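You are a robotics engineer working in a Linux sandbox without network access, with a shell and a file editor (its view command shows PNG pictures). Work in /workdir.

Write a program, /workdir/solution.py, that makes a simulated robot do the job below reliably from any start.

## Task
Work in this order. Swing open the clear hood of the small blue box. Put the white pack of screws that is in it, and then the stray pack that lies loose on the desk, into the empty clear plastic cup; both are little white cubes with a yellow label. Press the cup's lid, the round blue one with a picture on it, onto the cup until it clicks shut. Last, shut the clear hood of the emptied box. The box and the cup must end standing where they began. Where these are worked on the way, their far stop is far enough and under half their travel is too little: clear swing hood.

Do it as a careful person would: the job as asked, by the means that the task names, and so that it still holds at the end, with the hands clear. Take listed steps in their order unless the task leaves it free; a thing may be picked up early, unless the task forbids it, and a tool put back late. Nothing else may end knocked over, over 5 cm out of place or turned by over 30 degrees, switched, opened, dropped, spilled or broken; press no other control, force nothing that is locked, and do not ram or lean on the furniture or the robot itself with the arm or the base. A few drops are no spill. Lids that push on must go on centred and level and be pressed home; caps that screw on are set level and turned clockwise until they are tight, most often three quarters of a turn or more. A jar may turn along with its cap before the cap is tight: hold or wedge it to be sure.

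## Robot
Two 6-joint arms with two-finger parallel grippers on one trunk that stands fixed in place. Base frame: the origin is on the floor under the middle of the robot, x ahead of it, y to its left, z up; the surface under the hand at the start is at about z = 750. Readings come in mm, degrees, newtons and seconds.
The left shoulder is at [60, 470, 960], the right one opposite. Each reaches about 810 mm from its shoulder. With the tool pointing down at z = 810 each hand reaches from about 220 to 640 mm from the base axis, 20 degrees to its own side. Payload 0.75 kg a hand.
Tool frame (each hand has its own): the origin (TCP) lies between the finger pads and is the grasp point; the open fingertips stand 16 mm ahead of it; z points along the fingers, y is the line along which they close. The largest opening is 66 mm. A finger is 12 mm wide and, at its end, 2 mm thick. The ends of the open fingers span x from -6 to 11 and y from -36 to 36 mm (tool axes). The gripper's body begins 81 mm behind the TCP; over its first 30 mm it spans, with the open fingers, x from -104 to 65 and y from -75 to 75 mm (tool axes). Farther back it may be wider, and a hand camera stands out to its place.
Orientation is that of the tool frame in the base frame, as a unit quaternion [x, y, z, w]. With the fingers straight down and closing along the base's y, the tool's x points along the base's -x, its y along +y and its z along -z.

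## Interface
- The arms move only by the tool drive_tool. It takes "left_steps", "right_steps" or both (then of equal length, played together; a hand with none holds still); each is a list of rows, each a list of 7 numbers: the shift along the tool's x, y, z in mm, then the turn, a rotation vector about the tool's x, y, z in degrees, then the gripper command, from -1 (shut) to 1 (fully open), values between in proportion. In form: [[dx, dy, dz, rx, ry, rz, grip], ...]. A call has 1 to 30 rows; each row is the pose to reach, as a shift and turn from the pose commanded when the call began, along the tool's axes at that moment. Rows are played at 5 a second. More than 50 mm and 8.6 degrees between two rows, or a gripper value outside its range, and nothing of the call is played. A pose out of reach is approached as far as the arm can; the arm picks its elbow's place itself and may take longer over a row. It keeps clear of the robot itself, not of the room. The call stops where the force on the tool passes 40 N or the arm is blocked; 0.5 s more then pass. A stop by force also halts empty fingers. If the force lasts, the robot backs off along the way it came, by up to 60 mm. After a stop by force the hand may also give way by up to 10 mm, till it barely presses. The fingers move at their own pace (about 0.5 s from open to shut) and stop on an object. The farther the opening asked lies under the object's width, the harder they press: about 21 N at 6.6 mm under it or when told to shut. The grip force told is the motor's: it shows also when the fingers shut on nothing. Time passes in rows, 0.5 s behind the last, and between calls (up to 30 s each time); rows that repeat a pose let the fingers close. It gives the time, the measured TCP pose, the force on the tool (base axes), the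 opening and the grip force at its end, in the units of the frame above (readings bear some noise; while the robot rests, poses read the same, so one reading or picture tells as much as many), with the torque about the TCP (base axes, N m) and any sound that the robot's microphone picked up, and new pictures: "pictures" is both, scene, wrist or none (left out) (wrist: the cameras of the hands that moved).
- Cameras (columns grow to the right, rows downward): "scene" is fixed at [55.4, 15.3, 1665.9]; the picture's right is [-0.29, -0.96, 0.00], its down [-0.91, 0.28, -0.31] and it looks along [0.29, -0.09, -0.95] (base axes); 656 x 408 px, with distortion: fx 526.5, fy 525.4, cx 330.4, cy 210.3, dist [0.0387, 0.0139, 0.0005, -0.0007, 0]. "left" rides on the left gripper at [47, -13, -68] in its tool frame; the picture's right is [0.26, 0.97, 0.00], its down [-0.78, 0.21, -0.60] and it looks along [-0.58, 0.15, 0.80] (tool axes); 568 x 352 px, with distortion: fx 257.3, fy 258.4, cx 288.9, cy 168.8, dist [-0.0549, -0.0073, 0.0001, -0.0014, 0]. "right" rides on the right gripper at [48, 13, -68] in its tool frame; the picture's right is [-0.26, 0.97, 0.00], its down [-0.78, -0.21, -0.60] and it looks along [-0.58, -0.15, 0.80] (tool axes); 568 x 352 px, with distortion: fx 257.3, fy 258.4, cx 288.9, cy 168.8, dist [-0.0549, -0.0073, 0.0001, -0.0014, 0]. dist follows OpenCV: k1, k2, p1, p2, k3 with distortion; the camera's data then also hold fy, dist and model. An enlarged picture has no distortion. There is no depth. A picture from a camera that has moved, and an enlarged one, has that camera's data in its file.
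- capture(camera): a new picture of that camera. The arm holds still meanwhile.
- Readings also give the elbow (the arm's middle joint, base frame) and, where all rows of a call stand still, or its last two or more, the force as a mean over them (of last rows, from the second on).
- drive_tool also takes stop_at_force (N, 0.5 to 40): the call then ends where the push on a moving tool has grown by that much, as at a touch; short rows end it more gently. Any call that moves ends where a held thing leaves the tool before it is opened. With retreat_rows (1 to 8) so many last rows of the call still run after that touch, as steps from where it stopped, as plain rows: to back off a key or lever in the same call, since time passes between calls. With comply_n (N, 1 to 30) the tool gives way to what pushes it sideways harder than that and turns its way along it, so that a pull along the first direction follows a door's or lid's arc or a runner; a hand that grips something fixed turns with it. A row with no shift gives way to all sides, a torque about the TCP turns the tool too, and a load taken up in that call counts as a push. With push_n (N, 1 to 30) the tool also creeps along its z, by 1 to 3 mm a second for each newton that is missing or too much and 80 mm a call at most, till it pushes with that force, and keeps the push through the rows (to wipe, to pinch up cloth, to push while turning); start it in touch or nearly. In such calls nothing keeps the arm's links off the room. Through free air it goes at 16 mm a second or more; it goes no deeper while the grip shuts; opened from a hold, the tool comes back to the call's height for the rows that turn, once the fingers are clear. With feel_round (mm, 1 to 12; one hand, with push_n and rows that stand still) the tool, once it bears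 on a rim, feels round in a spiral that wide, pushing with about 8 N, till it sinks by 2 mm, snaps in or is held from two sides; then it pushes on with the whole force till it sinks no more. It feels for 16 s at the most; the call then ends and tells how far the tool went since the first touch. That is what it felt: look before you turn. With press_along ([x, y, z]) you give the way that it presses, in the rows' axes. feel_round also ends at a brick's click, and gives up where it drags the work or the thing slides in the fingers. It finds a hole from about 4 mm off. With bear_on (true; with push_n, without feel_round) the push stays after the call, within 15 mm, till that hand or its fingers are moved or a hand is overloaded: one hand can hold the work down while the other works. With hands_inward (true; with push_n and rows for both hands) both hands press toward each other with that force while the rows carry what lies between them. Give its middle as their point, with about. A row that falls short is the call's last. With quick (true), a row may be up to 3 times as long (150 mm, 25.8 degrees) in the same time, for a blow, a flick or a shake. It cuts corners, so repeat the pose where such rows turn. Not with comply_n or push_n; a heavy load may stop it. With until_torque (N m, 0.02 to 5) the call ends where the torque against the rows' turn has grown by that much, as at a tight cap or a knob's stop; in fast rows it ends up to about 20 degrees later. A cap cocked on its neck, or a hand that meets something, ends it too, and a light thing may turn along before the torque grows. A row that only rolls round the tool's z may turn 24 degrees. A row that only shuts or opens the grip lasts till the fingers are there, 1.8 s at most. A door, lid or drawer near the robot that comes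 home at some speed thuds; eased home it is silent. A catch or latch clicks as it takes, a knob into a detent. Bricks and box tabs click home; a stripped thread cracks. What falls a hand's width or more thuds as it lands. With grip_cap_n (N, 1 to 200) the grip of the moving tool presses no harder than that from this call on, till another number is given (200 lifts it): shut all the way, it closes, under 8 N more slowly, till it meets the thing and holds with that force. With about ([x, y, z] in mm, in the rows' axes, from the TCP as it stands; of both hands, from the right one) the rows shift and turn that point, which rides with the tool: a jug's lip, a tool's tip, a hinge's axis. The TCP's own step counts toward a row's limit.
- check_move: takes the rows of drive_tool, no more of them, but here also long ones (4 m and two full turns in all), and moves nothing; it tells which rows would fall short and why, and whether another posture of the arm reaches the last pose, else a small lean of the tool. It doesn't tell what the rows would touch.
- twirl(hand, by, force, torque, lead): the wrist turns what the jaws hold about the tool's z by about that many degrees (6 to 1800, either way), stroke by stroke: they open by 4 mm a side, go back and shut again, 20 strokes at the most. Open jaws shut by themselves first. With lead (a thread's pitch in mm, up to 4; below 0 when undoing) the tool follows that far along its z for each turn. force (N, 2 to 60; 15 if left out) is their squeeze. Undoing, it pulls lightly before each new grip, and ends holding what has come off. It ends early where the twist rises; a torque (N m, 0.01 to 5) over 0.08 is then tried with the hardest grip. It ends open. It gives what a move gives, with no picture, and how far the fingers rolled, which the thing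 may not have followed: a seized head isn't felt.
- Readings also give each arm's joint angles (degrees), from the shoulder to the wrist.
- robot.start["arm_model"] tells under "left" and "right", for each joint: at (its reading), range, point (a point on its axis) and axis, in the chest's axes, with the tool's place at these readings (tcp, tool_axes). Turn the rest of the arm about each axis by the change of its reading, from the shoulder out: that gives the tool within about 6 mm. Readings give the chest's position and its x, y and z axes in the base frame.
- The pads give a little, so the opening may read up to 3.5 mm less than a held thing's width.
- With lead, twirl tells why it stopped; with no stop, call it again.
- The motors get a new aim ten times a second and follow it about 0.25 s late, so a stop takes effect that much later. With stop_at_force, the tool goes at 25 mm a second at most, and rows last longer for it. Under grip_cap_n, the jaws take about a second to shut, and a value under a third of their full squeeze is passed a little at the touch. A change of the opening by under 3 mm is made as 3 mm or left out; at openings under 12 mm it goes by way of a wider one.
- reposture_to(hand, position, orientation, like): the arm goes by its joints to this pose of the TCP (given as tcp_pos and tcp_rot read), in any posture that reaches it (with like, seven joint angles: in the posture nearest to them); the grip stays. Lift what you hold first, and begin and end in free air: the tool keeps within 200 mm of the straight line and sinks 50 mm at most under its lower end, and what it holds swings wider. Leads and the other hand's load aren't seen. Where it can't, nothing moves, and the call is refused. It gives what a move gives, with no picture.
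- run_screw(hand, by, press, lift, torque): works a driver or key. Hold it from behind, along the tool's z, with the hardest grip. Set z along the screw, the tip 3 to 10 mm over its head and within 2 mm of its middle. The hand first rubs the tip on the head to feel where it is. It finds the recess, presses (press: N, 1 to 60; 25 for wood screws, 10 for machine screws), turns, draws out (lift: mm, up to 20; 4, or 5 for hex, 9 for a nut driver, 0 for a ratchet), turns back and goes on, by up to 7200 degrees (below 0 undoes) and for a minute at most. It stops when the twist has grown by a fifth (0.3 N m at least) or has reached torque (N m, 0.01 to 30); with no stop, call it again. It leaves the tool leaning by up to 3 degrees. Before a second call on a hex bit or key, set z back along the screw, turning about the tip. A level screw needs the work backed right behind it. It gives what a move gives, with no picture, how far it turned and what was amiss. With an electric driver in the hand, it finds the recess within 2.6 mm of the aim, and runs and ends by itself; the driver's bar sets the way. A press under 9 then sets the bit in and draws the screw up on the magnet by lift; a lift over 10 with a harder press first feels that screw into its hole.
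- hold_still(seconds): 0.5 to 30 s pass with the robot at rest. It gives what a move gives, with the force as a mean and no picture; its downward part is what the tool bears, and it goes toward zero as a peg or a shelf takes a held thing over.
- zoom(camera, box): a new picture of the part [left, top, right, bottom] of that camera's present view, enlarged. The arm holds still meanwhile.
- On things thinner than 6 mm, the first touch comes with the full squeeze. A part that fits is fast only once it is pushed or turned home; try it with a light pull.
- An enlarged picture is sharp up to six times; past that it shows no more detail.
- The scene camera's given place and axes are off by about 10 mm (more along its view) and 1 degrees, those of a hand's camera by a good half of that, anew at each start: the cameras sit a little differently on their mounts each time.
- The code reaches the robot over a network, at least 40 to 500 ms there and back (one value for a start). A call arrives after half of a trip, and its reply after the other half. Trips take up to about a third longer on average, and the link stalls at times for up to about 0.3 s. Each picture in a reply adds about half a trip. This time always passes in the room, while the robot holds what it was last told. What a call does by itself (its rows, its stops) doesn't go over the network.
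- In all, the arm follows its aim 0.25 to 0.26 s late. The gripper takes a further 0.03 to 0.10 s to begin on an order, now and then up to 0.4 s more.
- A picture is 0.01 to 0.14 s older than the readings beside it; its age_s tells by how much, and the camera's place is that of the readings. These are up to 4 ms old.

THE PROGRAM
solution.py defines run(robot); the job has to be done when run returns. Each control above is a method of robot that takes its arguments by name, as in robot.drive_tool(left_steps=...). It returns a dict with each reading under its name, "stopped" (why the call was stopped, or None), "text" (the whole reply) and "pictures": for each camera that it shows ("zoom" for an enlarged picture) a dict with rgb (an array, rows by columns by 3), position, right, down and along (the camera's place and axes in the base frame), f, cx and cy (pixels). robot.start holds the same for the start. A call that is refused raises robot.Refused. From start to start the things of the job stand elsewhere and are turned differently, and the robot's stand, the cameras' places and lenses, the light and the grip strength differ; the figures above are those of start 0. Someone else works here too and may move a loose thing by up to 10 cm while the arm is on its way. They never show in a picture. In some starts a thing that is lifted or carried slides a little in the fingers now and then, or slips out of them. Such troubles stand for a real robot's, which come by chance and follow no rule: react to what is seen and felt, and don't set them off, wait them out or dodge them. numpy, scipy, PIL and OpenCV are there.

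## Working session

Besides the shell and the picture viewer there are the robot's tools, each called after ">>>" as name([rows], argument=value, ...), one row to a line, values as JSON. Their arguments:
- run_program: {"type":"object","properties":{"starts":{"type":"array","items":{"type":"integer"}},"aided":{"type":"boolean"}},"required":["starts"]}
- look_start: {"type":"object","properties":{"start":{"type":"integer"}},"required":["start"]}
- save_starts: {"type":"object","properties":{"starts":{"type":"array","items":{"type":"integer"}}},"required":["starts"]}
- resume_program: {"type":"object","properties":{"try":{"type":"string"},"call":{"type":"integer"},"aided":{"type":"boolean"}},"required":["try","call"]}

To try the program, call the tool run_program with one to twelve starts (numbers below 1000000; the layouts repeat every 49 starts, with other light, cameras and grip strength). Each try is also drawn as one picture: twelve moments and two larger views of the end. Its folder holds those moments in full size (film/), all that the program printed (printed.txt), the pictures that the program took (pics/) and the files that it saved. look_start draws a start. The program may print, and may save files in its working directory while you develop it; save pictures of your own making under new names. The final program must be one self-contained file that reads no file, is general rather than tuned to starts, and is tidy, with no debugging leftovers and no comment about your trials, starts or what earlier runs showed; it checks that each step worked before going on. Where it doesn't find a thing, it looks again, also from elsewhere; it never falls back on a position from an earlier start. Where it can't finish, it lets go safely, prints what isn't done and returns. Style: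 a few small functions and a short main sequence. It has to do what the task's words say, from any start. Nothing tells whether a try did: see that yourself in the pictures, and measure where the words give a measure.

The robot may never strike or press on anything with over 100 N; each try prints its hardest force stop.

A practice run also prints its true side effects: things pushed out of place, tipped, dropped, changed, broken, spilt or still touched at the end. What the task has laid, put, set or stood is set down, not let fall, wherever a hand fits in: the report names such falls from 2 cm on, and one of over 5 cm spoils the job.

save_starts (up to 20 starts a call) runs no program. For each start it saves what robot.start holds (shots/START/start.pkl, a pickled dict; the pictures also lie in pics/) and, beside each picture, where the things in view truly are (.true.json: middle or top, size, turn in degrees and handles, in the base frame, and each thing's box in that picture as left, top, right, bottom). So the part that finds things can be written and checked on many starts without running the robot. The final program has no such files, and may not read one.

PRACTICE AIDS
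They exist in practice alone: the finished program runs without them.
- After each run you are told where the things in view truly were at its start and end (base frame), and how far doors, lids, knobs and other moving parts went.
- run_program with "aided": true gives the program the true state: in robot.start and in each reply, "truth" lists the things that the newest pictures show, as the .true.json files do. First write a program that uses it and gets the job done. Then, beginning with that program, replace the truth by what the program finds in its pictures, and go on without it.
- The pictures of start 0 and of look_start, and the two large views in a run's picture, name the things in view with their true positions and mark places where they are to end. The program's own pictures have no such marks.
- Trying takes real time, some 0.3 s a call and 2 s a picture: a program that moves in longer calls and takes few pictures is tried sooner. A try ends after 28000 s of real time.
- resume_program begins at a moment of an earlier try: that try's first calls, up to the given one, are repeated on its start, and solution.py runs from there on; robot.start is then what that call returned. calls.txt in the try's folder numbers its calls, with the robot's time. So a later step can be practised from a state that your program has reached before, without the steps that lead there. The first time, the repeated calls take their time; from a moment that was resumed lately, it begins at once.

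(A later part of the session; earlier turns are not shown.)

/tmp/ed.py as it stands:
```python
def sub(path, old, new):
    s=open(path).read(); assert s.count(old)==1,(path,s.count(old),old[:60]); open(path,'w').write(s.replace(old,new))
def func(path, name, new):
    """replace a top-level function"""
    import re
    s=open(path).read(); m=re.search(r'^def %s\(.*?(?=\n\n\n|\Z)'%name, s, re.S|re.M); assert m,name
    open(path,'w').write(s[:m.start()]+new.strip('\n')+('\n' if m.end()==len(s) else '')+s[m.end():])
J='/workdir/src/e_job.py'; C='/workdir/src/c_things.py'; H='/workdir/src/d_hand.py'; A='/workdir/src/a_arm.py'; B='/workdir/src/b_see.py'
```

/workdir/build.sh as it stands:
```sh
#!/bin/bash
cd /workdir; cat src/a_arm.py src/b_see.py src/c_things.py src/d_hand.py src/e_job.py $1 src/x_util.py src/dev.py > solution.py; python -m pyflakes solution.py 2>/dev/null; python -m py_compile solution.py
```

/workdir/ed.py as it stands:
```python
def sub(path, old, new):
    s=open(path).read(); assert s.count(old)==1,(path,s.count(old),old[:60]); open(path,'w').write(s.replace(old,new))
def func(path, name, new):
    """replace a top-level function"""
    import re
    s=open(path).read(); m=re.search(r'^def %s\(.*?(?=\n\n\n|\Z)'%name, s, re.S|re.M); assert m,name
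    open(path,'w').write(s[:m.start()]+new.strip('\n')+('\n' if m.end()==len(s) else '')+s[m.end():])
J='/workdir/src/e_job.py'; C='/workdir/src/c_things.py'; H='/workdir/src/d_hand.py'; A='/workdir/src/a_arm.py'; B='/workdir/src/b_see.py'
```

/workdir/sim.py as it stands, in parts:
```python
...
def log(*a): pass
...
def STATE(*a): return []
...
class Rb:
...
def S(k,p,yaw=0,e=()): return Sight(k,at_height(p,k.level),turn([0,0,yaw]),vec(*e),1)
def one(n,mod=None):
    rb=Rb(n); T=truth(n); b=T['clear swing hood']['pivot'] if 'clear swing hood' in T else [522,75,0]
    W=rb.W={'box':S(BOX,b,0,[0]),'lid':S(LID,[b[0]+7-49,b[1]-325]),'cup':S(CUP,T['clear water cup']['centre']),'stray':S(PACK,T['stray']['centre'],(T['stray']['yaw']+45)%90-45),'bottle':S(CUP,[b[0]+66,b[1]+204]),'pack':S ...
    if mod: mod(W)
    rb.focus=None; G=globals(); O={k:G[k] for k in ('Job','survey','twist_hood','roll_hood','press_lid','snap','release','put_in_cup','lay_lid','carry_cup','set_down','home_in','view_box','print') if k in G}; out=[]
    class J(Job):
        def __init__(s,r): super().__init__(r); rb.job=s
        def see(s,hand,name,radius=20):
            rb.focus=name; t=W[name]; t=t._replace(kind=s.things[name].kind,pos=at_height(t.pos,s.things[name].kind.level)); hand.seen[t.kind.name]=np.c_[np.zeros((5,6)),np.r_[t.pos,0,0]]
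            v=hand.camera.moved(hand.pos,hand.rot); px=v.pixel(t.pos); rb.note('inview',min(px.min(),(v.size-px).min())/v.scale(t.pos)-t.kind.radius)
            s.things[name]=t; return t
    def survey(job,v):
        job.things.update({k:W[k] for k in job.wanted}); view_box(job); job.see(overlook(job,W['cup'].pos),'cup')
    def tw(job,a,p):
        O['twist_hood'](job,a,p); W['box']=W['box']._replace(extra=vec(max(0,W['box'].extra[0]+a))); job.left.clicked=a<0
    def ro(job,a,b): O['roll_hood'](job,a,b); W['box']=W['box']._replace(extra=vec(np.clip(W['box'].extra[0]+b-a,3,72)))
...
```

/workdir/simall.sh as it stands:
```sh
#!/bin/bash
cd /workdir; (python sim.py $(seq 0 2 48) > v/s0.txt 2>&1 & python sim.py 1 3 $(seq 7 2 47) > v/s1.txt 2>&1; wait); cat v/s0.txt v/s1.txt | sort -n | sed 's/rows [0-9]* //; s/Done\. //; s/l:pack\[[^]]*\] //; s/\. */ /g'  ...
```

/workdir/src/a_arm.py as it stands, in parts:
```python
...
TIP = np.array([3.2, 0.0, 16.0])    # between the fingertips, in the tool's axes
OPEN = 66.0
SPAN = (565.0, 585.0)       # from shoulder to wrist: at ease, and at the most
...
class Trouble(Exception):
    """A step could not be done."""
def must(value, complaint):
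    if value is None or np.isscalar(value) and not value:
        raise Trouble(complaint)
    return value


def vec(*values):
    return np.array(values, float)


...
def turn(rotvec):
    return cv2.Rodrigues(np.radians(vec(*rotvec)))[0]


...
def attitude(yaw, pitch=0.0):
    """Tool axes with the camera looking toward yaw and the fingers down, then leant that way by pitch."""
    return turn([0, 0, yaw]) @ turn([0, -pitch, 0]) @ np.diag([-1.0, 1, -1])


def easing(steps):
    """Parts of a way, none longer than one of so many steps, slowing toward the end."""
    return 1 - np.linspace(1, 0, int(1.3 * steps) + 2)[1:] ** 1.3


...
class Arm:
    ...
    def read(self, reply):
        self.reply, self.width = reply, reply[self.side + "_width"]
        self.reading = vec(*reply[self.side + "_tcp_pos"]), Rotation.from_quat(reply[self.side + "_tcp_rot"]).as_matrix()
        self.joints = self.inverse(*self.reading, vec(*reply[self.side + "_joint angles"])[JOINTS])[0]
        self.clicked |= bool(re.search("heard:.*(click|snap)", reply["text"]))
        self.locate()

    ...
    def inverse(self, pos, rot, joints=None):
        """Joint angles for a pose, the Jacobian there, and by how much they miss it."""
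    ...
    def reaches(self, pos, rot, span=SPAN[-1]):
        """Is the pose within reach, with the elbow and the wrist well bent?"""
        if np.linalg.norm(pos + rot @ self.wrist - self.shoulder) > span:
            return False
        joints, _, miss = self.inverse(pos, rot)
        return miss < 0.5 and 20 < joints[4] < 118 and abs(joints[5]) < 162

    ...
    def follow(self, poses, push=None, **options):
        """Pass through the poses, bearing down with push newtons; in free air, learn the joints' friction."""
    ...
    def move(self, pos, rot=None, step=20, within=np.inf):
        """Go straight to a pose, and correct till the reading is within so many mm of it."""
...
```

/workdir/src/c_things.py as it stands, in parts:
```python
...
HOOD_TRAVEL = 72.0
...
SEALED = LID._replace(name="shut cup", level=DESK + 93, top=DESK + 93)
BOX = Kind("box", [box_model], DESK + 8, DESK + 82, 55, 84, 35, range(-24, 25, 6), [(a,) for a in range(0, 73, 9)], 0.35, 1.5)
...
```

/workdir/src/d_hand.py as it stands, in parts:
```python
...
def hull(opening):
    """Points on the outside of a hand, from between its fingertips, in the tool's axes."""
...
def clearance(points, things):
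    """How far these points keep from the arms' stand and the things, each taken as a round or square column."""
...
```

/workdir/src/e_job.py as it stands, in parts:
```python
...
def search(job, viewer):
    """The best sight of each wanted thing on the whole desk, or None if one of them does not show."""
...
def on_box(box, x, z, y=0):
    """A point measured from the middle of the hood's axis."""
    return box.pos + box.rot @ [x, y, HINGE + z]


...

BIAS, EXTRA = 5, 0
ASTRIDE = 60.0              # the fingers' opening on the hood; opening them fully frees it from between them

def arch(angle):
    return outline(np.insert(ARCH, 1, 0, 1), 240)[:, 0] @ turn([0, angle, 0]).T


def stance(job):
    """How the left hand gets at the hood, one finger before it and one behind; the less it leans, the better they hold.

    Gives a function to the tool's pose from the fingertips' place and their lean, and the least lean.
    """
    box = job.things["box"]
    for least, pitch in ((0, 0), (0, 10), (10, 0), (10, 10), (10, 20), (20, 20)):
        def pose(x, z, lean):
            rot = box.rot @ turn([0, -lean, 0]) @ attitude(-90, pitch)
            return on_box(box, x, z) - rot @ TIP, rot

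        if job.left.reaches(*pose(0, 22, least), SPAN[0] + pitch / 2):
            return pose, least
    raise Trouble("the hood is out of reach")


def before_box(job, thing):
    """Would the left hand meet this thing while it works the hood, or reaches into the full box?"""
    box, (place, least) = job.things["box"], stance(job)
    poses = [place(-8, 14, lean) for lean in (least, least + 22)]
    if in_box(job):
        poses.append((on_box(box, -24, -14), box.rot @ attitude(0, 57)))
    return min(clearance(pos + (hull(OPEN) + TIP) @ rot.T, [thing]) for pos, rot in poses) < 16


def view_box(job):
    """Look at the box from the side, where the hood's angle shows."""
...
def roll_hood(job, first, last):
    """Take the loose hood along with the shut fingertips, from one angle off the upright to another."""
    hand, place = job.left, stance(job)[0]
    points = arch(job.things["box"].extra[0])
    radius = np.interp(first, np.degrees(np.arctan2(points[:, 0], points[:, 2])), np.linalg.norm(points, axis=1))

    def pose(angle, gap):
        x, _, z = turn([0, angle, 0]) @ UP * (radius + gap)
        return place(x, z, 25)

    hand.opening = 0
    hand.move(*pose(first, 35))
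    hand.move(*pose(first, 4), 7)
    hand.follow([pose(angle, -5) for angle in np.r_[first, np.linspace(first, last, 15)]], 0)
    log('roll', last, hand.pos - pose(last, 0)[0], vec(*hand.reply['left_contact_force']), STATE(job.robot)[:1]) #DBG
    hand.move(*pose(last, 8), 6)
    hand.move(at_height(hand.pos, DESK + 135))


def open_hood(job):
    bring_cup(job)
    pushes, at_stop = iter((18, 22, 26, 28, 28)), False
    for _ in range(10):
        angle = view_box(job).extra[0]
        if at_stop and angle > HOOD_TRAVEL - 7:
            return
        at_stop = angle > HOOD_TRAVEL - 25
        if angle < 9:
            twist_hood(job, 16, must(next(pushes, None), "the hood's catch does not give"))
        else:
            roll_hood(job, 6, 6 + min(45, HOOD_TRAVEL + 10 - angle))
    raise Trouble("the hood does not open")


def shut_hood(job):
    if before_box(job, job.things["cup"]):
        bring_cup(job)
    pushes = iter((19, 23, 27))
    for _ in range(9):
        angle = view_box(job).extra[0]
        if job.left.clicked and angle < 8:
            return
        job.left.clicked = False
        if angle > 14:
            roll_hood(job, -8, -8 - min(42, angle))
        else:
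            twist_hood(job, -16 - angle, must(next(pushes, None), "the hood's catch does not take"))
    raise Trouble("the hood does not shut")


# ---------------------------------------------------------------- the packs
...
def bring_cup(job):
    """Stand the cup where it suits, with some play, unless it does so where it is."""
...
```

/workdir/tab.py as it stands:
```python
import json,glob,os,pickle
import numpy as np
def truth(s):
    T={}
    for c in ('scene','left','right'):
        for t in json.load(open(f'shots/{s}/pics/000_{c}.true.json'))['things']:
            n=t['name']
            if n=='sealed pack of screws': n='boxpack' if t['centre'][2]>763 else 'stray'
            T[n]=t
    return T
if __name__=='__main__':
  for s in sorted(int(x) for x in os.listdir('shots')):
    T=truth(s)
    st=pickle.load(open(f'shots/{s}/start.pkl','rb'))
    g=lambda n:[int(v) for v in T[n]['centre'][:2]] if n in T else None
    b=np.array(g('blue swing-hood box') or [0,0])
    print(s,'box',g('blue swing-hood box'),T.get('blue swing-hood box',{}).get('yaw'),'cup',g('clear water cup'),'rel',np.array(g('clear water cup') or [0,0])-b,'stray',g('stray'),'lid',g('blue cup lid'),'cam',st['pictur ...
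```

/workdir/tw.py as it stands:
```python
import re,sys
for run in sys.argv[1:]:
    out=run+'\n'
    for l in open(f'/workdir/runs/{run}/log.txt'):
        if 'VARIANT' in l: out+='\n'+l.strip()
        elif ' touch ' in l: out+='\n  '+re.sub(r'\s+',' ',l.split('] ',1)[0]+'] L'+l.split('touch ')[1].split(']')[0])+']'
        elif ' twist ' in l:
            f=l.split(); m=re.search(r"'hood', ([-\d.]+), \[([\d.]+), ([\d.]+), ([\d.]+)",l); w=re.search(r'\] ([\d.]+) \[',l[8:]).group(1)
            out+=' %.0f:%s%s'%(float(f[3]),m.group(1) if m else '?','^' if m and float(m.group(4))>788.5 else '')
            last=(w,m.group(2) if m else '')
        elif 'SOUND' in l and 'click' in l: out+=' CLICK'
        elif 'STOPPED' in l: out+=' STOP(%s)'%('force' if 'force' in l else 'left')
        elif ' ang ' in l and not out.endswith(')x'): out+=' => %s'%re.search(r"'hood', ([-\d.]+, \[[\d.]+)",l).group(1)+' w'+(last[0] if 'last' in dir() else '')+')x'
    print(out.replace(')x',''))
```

```bash
cd /workdir && python - <<'E'
exec(open('/tmp/ed.py').read())
func(J,'stance','''
def stance(job, least):
    """How the left hand gets at the hood, one finger before it and one behind, leaning back by least or more.

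    Gives a function to the tool's pose from the fingertips' place and their lean.
    """
    box = job.things["box"]
    for pitch in (0, 10, 20):
        def pose(x, z, lean, pitch=pitch):
            rot = box.rot @ turn([0, -lean, 0]) @ attitude(-90, pitch)
            return on_box(box, x, z) - rot @ TIP, rot

        if job.left.reaches(*pose(0, 22, least), SPAN[0] + 0.7 * pitch):
            break
    return pose
''')
s=open(J).read(); i=s.index('BIAS, EXTRA'); j=s.index('def arch('); open(J,'w').write(s[:i]+'''ASTRIDE = 60.0              # the fingers' opening on the hood, so that opening them fully frees it
# The hand's leans in a twist; the arch's shape lets it open best when upright and shut best when leant back.
OPENING, SHUTTING = np.linspace(24, 8, 6), np.linspace(18, 45, 10)


'''+s[j:])
sub(J,'''    box, (place, least) = job.things["box"], stance(job)
    poses = [place(-8, 14, lean) for lean in (least, least + 22)]''','''    box = job.things["box"]
    poses = [stance(job, SHUTTING[0])(-13, 13, SHUTTING[-1])]''')
sub(J,'hand, place = job.left, stance(job)[0]','hand, place = job.left, stance(job, 18)')
func(J,'twist_hood','''
def twist_hood(job, leans, pushes):
    """Set the fingers astride the hood, slide the box home, and turn the hood past its catch, bearing down ever harder."""
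    hand, box, place = job.left, job.things["box"], stance(job, min(leans))
    points = arch(box.extra[0] + leans[0])
    level = max(z for z in np.arange(0, 35, 0.5) if np.ptp(points[points[:, 2] > z, 0]) > ASTRIDE)
    chord = points[points[:, 2] > level, 0]

    def pose(lean, gap=0, shift=0):
        x, _, z = turn([0, -lean, 0]) @ [(chord.min() + chord.max()) / 2, 0, level + gap]
        pos, rot = place(x, z, lean)
        return pos + shift, rot

    hand.opening = ASTRIDE
    hand.move(*pose(leans[0], 55))
    hand.move(*pose(leans[0], 5), 8)
    hand.follow([pose(leans[0])] * 2, 10)
    log('touch', leans[0], hand.pos - pose(leans[0])[0], hand.width, vec(*hand.reply['left_contact_force'])) #DBG
    must(abs(hand.pos[2] - pose(leans[0])[0][2]) < 8, "the hood is not between the fingers")
    way = job.homes.setdefault("box", box.pos) - box.pos
    hand.follow([pose(leans[0], 0, part * way) for part in easing(np.linalg.norm(way) / 4)], 13)
    job.place("box", box.pos + way)
    with suppress(Trouble):     # a catch that gives can stop the arm; the next look tells what came of it
        for lean, push in zip(leans, np.minimum(pushes[0] + 2.5 * np.arange(len(leans)), pushes[1])):
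            hand.follow([pose(lean, 0, way)], push)
            log('twist', lean, push, hand.pos - pose(lean, 0, way)[0], hand.width, vec(*hand.reply['left_contact_force']), STATE(job.robot)[:1]) #DBG
            if hand.clicked and leans is SHUTTING:
                break
    hand.opening = OPEN
    hand.follow([(hand.pos, hand.rot)] * 2, 0)
    hand.move(hand.pos - 50 * hand.rot[:, 2], step=8)
''')
func(J,'open_hood','''
def open_hood(job):
    bring_cup(job)
    pushes, at_stop = iter([(14, 22), (18, 26), (22, 28), (22, 30)]), False
    for _ in range(10):
        angle = view_box(job).extra[0]
        if at_stop and angle > HOOD_TRAVEL - 7:
            return
        at_stop = angle > HOOD_TRAVEL - 25
        if angle < 9:
            twist_hood(job, OPENING, must(next(pushes, None), "the hood's catch does not give"))
        else:
            roll_hood(job, 6, 6 + min(45, HOOD_TRAVEL + 10 - angle))
    raise Trouble("the hood does not open")
''')
func(J,'shut_hood','''
def shut_hood(job):
    if before_box(job, job.things["cup"]):
        bring_cup(job)
    pushes = iter([(17, 33), (23, 36), (23, 38)])
    for _ in range(10):
        angle = view_box(job).extra[0]
        if job.left.clicked and angle < 8:
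            return
        job.left.clicked = False
        if angle > 12:
            roll_hood(job, -8, -8 - min(45, angle + 3))
        else:
            twist_hood(job, SHUTTING, must(next(pushes, None), "the hood's catch does not take"))
    raise Trouble("the hood does not shut")
''')
s=open('sim.py').read()
s=s.replace("W['box'].extra[0]+a))); job.left.clicked=a<0","W['box'].extra[0]+a[0]-a[-1]))); job.left.clicked=a is SHUTTING")
open('sim.py','w').write(s)
s=open('tw.py').read()
s=s.replace("    print(out","        elif ' roll ' in l: out+='\\n  roll>'+(re.search(r\"'hood', ([-\\d.]+, \\[[\\d.]+)\",l) or [0,''])[1]\n    print(out")
open('tw.py','w').write(s)
E
./build.sh; ./simall.sh
```

```text
0 cup181r20 cup113r0late cup107l0late | 
1 cup57r0 cup57r0late | 
2 cup60r10 r:stray[-150 -380 ] cup60r10back | jump -18 hi/home_in/travel
3 | elbow 35 lay/lay_lid/release
10 cup46r0 cup46r0back | 
11 cup110r0 cup109r0late | elbow 39 cc/carry_cup/release
14 | jump -20 vb/view_box/travel
15 cup97r0 cup97r0late | 
20 cup51r10 cup51r10late | 
21 | jump -20 vb/view_box/travel
22 cup102r10 cup102r10late | elbow 38 put/put_in_cup/take_pack
24 cup102r30 cup102r30back | 
26 cup143l0 cup143l0late | elbow 34 cc/carry_cup/release
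27 cup215r20 cup215r20late | 
29 r:stray[-130 -400 ] cup27r10back cup27r10late | 
30 | jump -20 vb/view_box/travel
31 cup163l10 cup163l10late | 
33 cup57l0 cup57l0late | elbow 34 cc/carry_cup/release; cup -0 put/put_in_cup/take_pack
36 cup68r0 r:stray[-170 -340 ] cup68r0late | elbow 33 cc/carry_cup/release
37 r:stray[-150 -280 ] | 
38 cup188l10 cup200r0 r:stray[-130 -240 ] cup200r0late cup187l20late | elbow 41 bring_cup/cc/carry_cup
39 cup74l0 cup74l0late | 
40 cup22r0 cup21r0late | 
41 cup113l0 cup113l0late | elbow 42 cc/carry_cup/release; lid 7 put/put_in_cup/take_pack
44 cup115r20 cup115r20late | 
46 cup39r0 l:stray[ -50 -200 ] cup38r0late | elbow 41 put_in_cup/move_pack/take_pack
48 cup135r0 cup135r0back | 
```

```bash
cd /workdir && cat > /tmp/t.py <<'E'
import sys; sys.path.insert(0,'/workdir'); sys.argv=['x']
exec(open('/workdir/sim.py').read().split("if __name__")[0])
a=Rb(0).arms['left']; pts=hull(OPEN)+TIP
V=[(45,0,0),(40,0,0),(40,20,0),(40,20,10),(35,20,0),(35,20,10),(30,20,10)]
print(V)
for n in range(49):
    if n in (5,30): continue
    T=truth(n); b=T['clear swing hood']['pivot']; box=S(BOX,b,0,[0]); cup=S(SEALED,T['clear water cup']['centre']); row=[]
    for lean,side,pitch in V:
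        rot=turn([0,-lean,0])@attitude(-90,pitch); x,_,z=turn([0,-lean,0])@[0,0,21]; pos=on_box(box,x,z,side)-rot@TIP
        row.append((clearance(pos+pts@rot.T,[cup]),a.inverse(pos,rot)[0][4]))
    if row[0][0]<20: print(n,(cup.pos-box.pos)[:2],' '.join('%.0f/w%.0f'%r for r in row))
E
python /tmp/t.py
```

```text
[(45, 0, 0), (40, 0, 0), (40, 20, 0), (40, 20, 10), (35, 20, 0), (35, 20, 10), (30, 20, 10)]
0 [-85.  38.] -13/w44 -11/w43 -28/w41 -26/w28 -28/w41 -26/w26 -24/w27
1 [-94. -83.] -2/w48 3/w48 8/w46 18/w31 13/w47 25/w32 31/w34
11 [-169.  -30.] 1/w42 4/w42 10/w40 13/w26 13/w40 19/w26 24/w28
15 [-123.  -75.] -12/w42 -2/w42 3/w40 13/w26 9/w40 21/w26 27/w28
20 [ -57. -109.] 13/w41 16/w42 19/w39 33/w25 22/w41 38/w26 43/w30
22 [-112.  -45.] -19/w41 -14/w42 -4/w39 4/w25 2/w41 11/w26 17/w30
26 [-117.    0.] -14/w36 -13/w36 -15/w33 -17/w19 -12/w35 -12/w20 -7/w24
27 [-106.  -12.] -15/w42 -14/w42 -22/w40 -17/w26 -18/w40 -13/w26 -7/w28
29 [ -85. -153.] 16/w36 19/w36 34/w33 53/w19 34/w35 53/w20 53/w24
31 [-123.    0.] -18/w38 -13/w36 -13/w34 -14/w21 -6/w34 -8/w20 -2/w22
33 [-115.  -94.] -5/w36 3/w36 8/w33 19/w19 15/w35 28/w20 33/w24
36 [-118.  -79.] -7/w41 -2/w42 3/w39 17/w25 12/w41 21/w26 30/w30
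38 [-124.    7.] -19/w36 -13/w36 -13/w33 -13/w19 -4/w35 -8/w20 -1/w24
39 [-164.  -66.] 9/w38 12/w36 21/w34 21/w21 26/w34 28/w20 35/w22
40 [-133. -126.] 9/w44 13/w43 22/w41 32/w28 27/w41 41/w26 48/w27
41 [-181.  -27.] 10/w36 16/w36 19/w33 23/w19 23/w35 28/w20 34/w24
44 [-84. -45.] -14/w41 -11/w42 2/w39 11/w25 4/w41 15/w26 17/w30
46 [-129. -107.] -1/w40 8/w38 13/w36 25/w24 21/w35 34/w22 38/w21
48 [-198.  -78.] 17/w40 28/w38 35/w36 48/w24 43/w35 54/w22 67/w21
```

```bash
cd /workdir && ls && wc -l src/*.py && cat build.sh
```

```text
__pycache__
bak
build.sh
dv.py
ed.py
em.py
ff.py
ff2.py
fm.npy
g.sh
kin.py
lg.sh
lib0.py
mont.py
pics
plan.py
runs
sh.py
shots
sim.py
simall.sh
solution.py
src
start0
t1.py
t10.py
t11.py
t12.py
t2.py
t3.py
t4.py
t5.py
t6.py
t7.py
t8.py
t9.py
tab.py
tw.py
tx.py
util.py
v
x1.py
x2.py
x3.py
x4.py
x5.py
x6.py
x7.py
x8.py
  220 src/a_arm.py
  153 src/b_see.py
   98 src/c_things.py
  121 src/d_hand.py
   35 src/dev.py
  621 src/e_job.py
  106 src/old_b_see.py
  314 src/old_e_job.py
   24 src/x_util.py
 1692 total
#!/bin/bash
cd /workdir; cat src/a_arm.py src/b_see.py src/c_things.py src/d_hand.py src/e_job.py $1 src/x_util.py src/dev.py > solution.py; python -m pyflakes solution.py 2>/dev/null; python -m py_compile solution.py
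```

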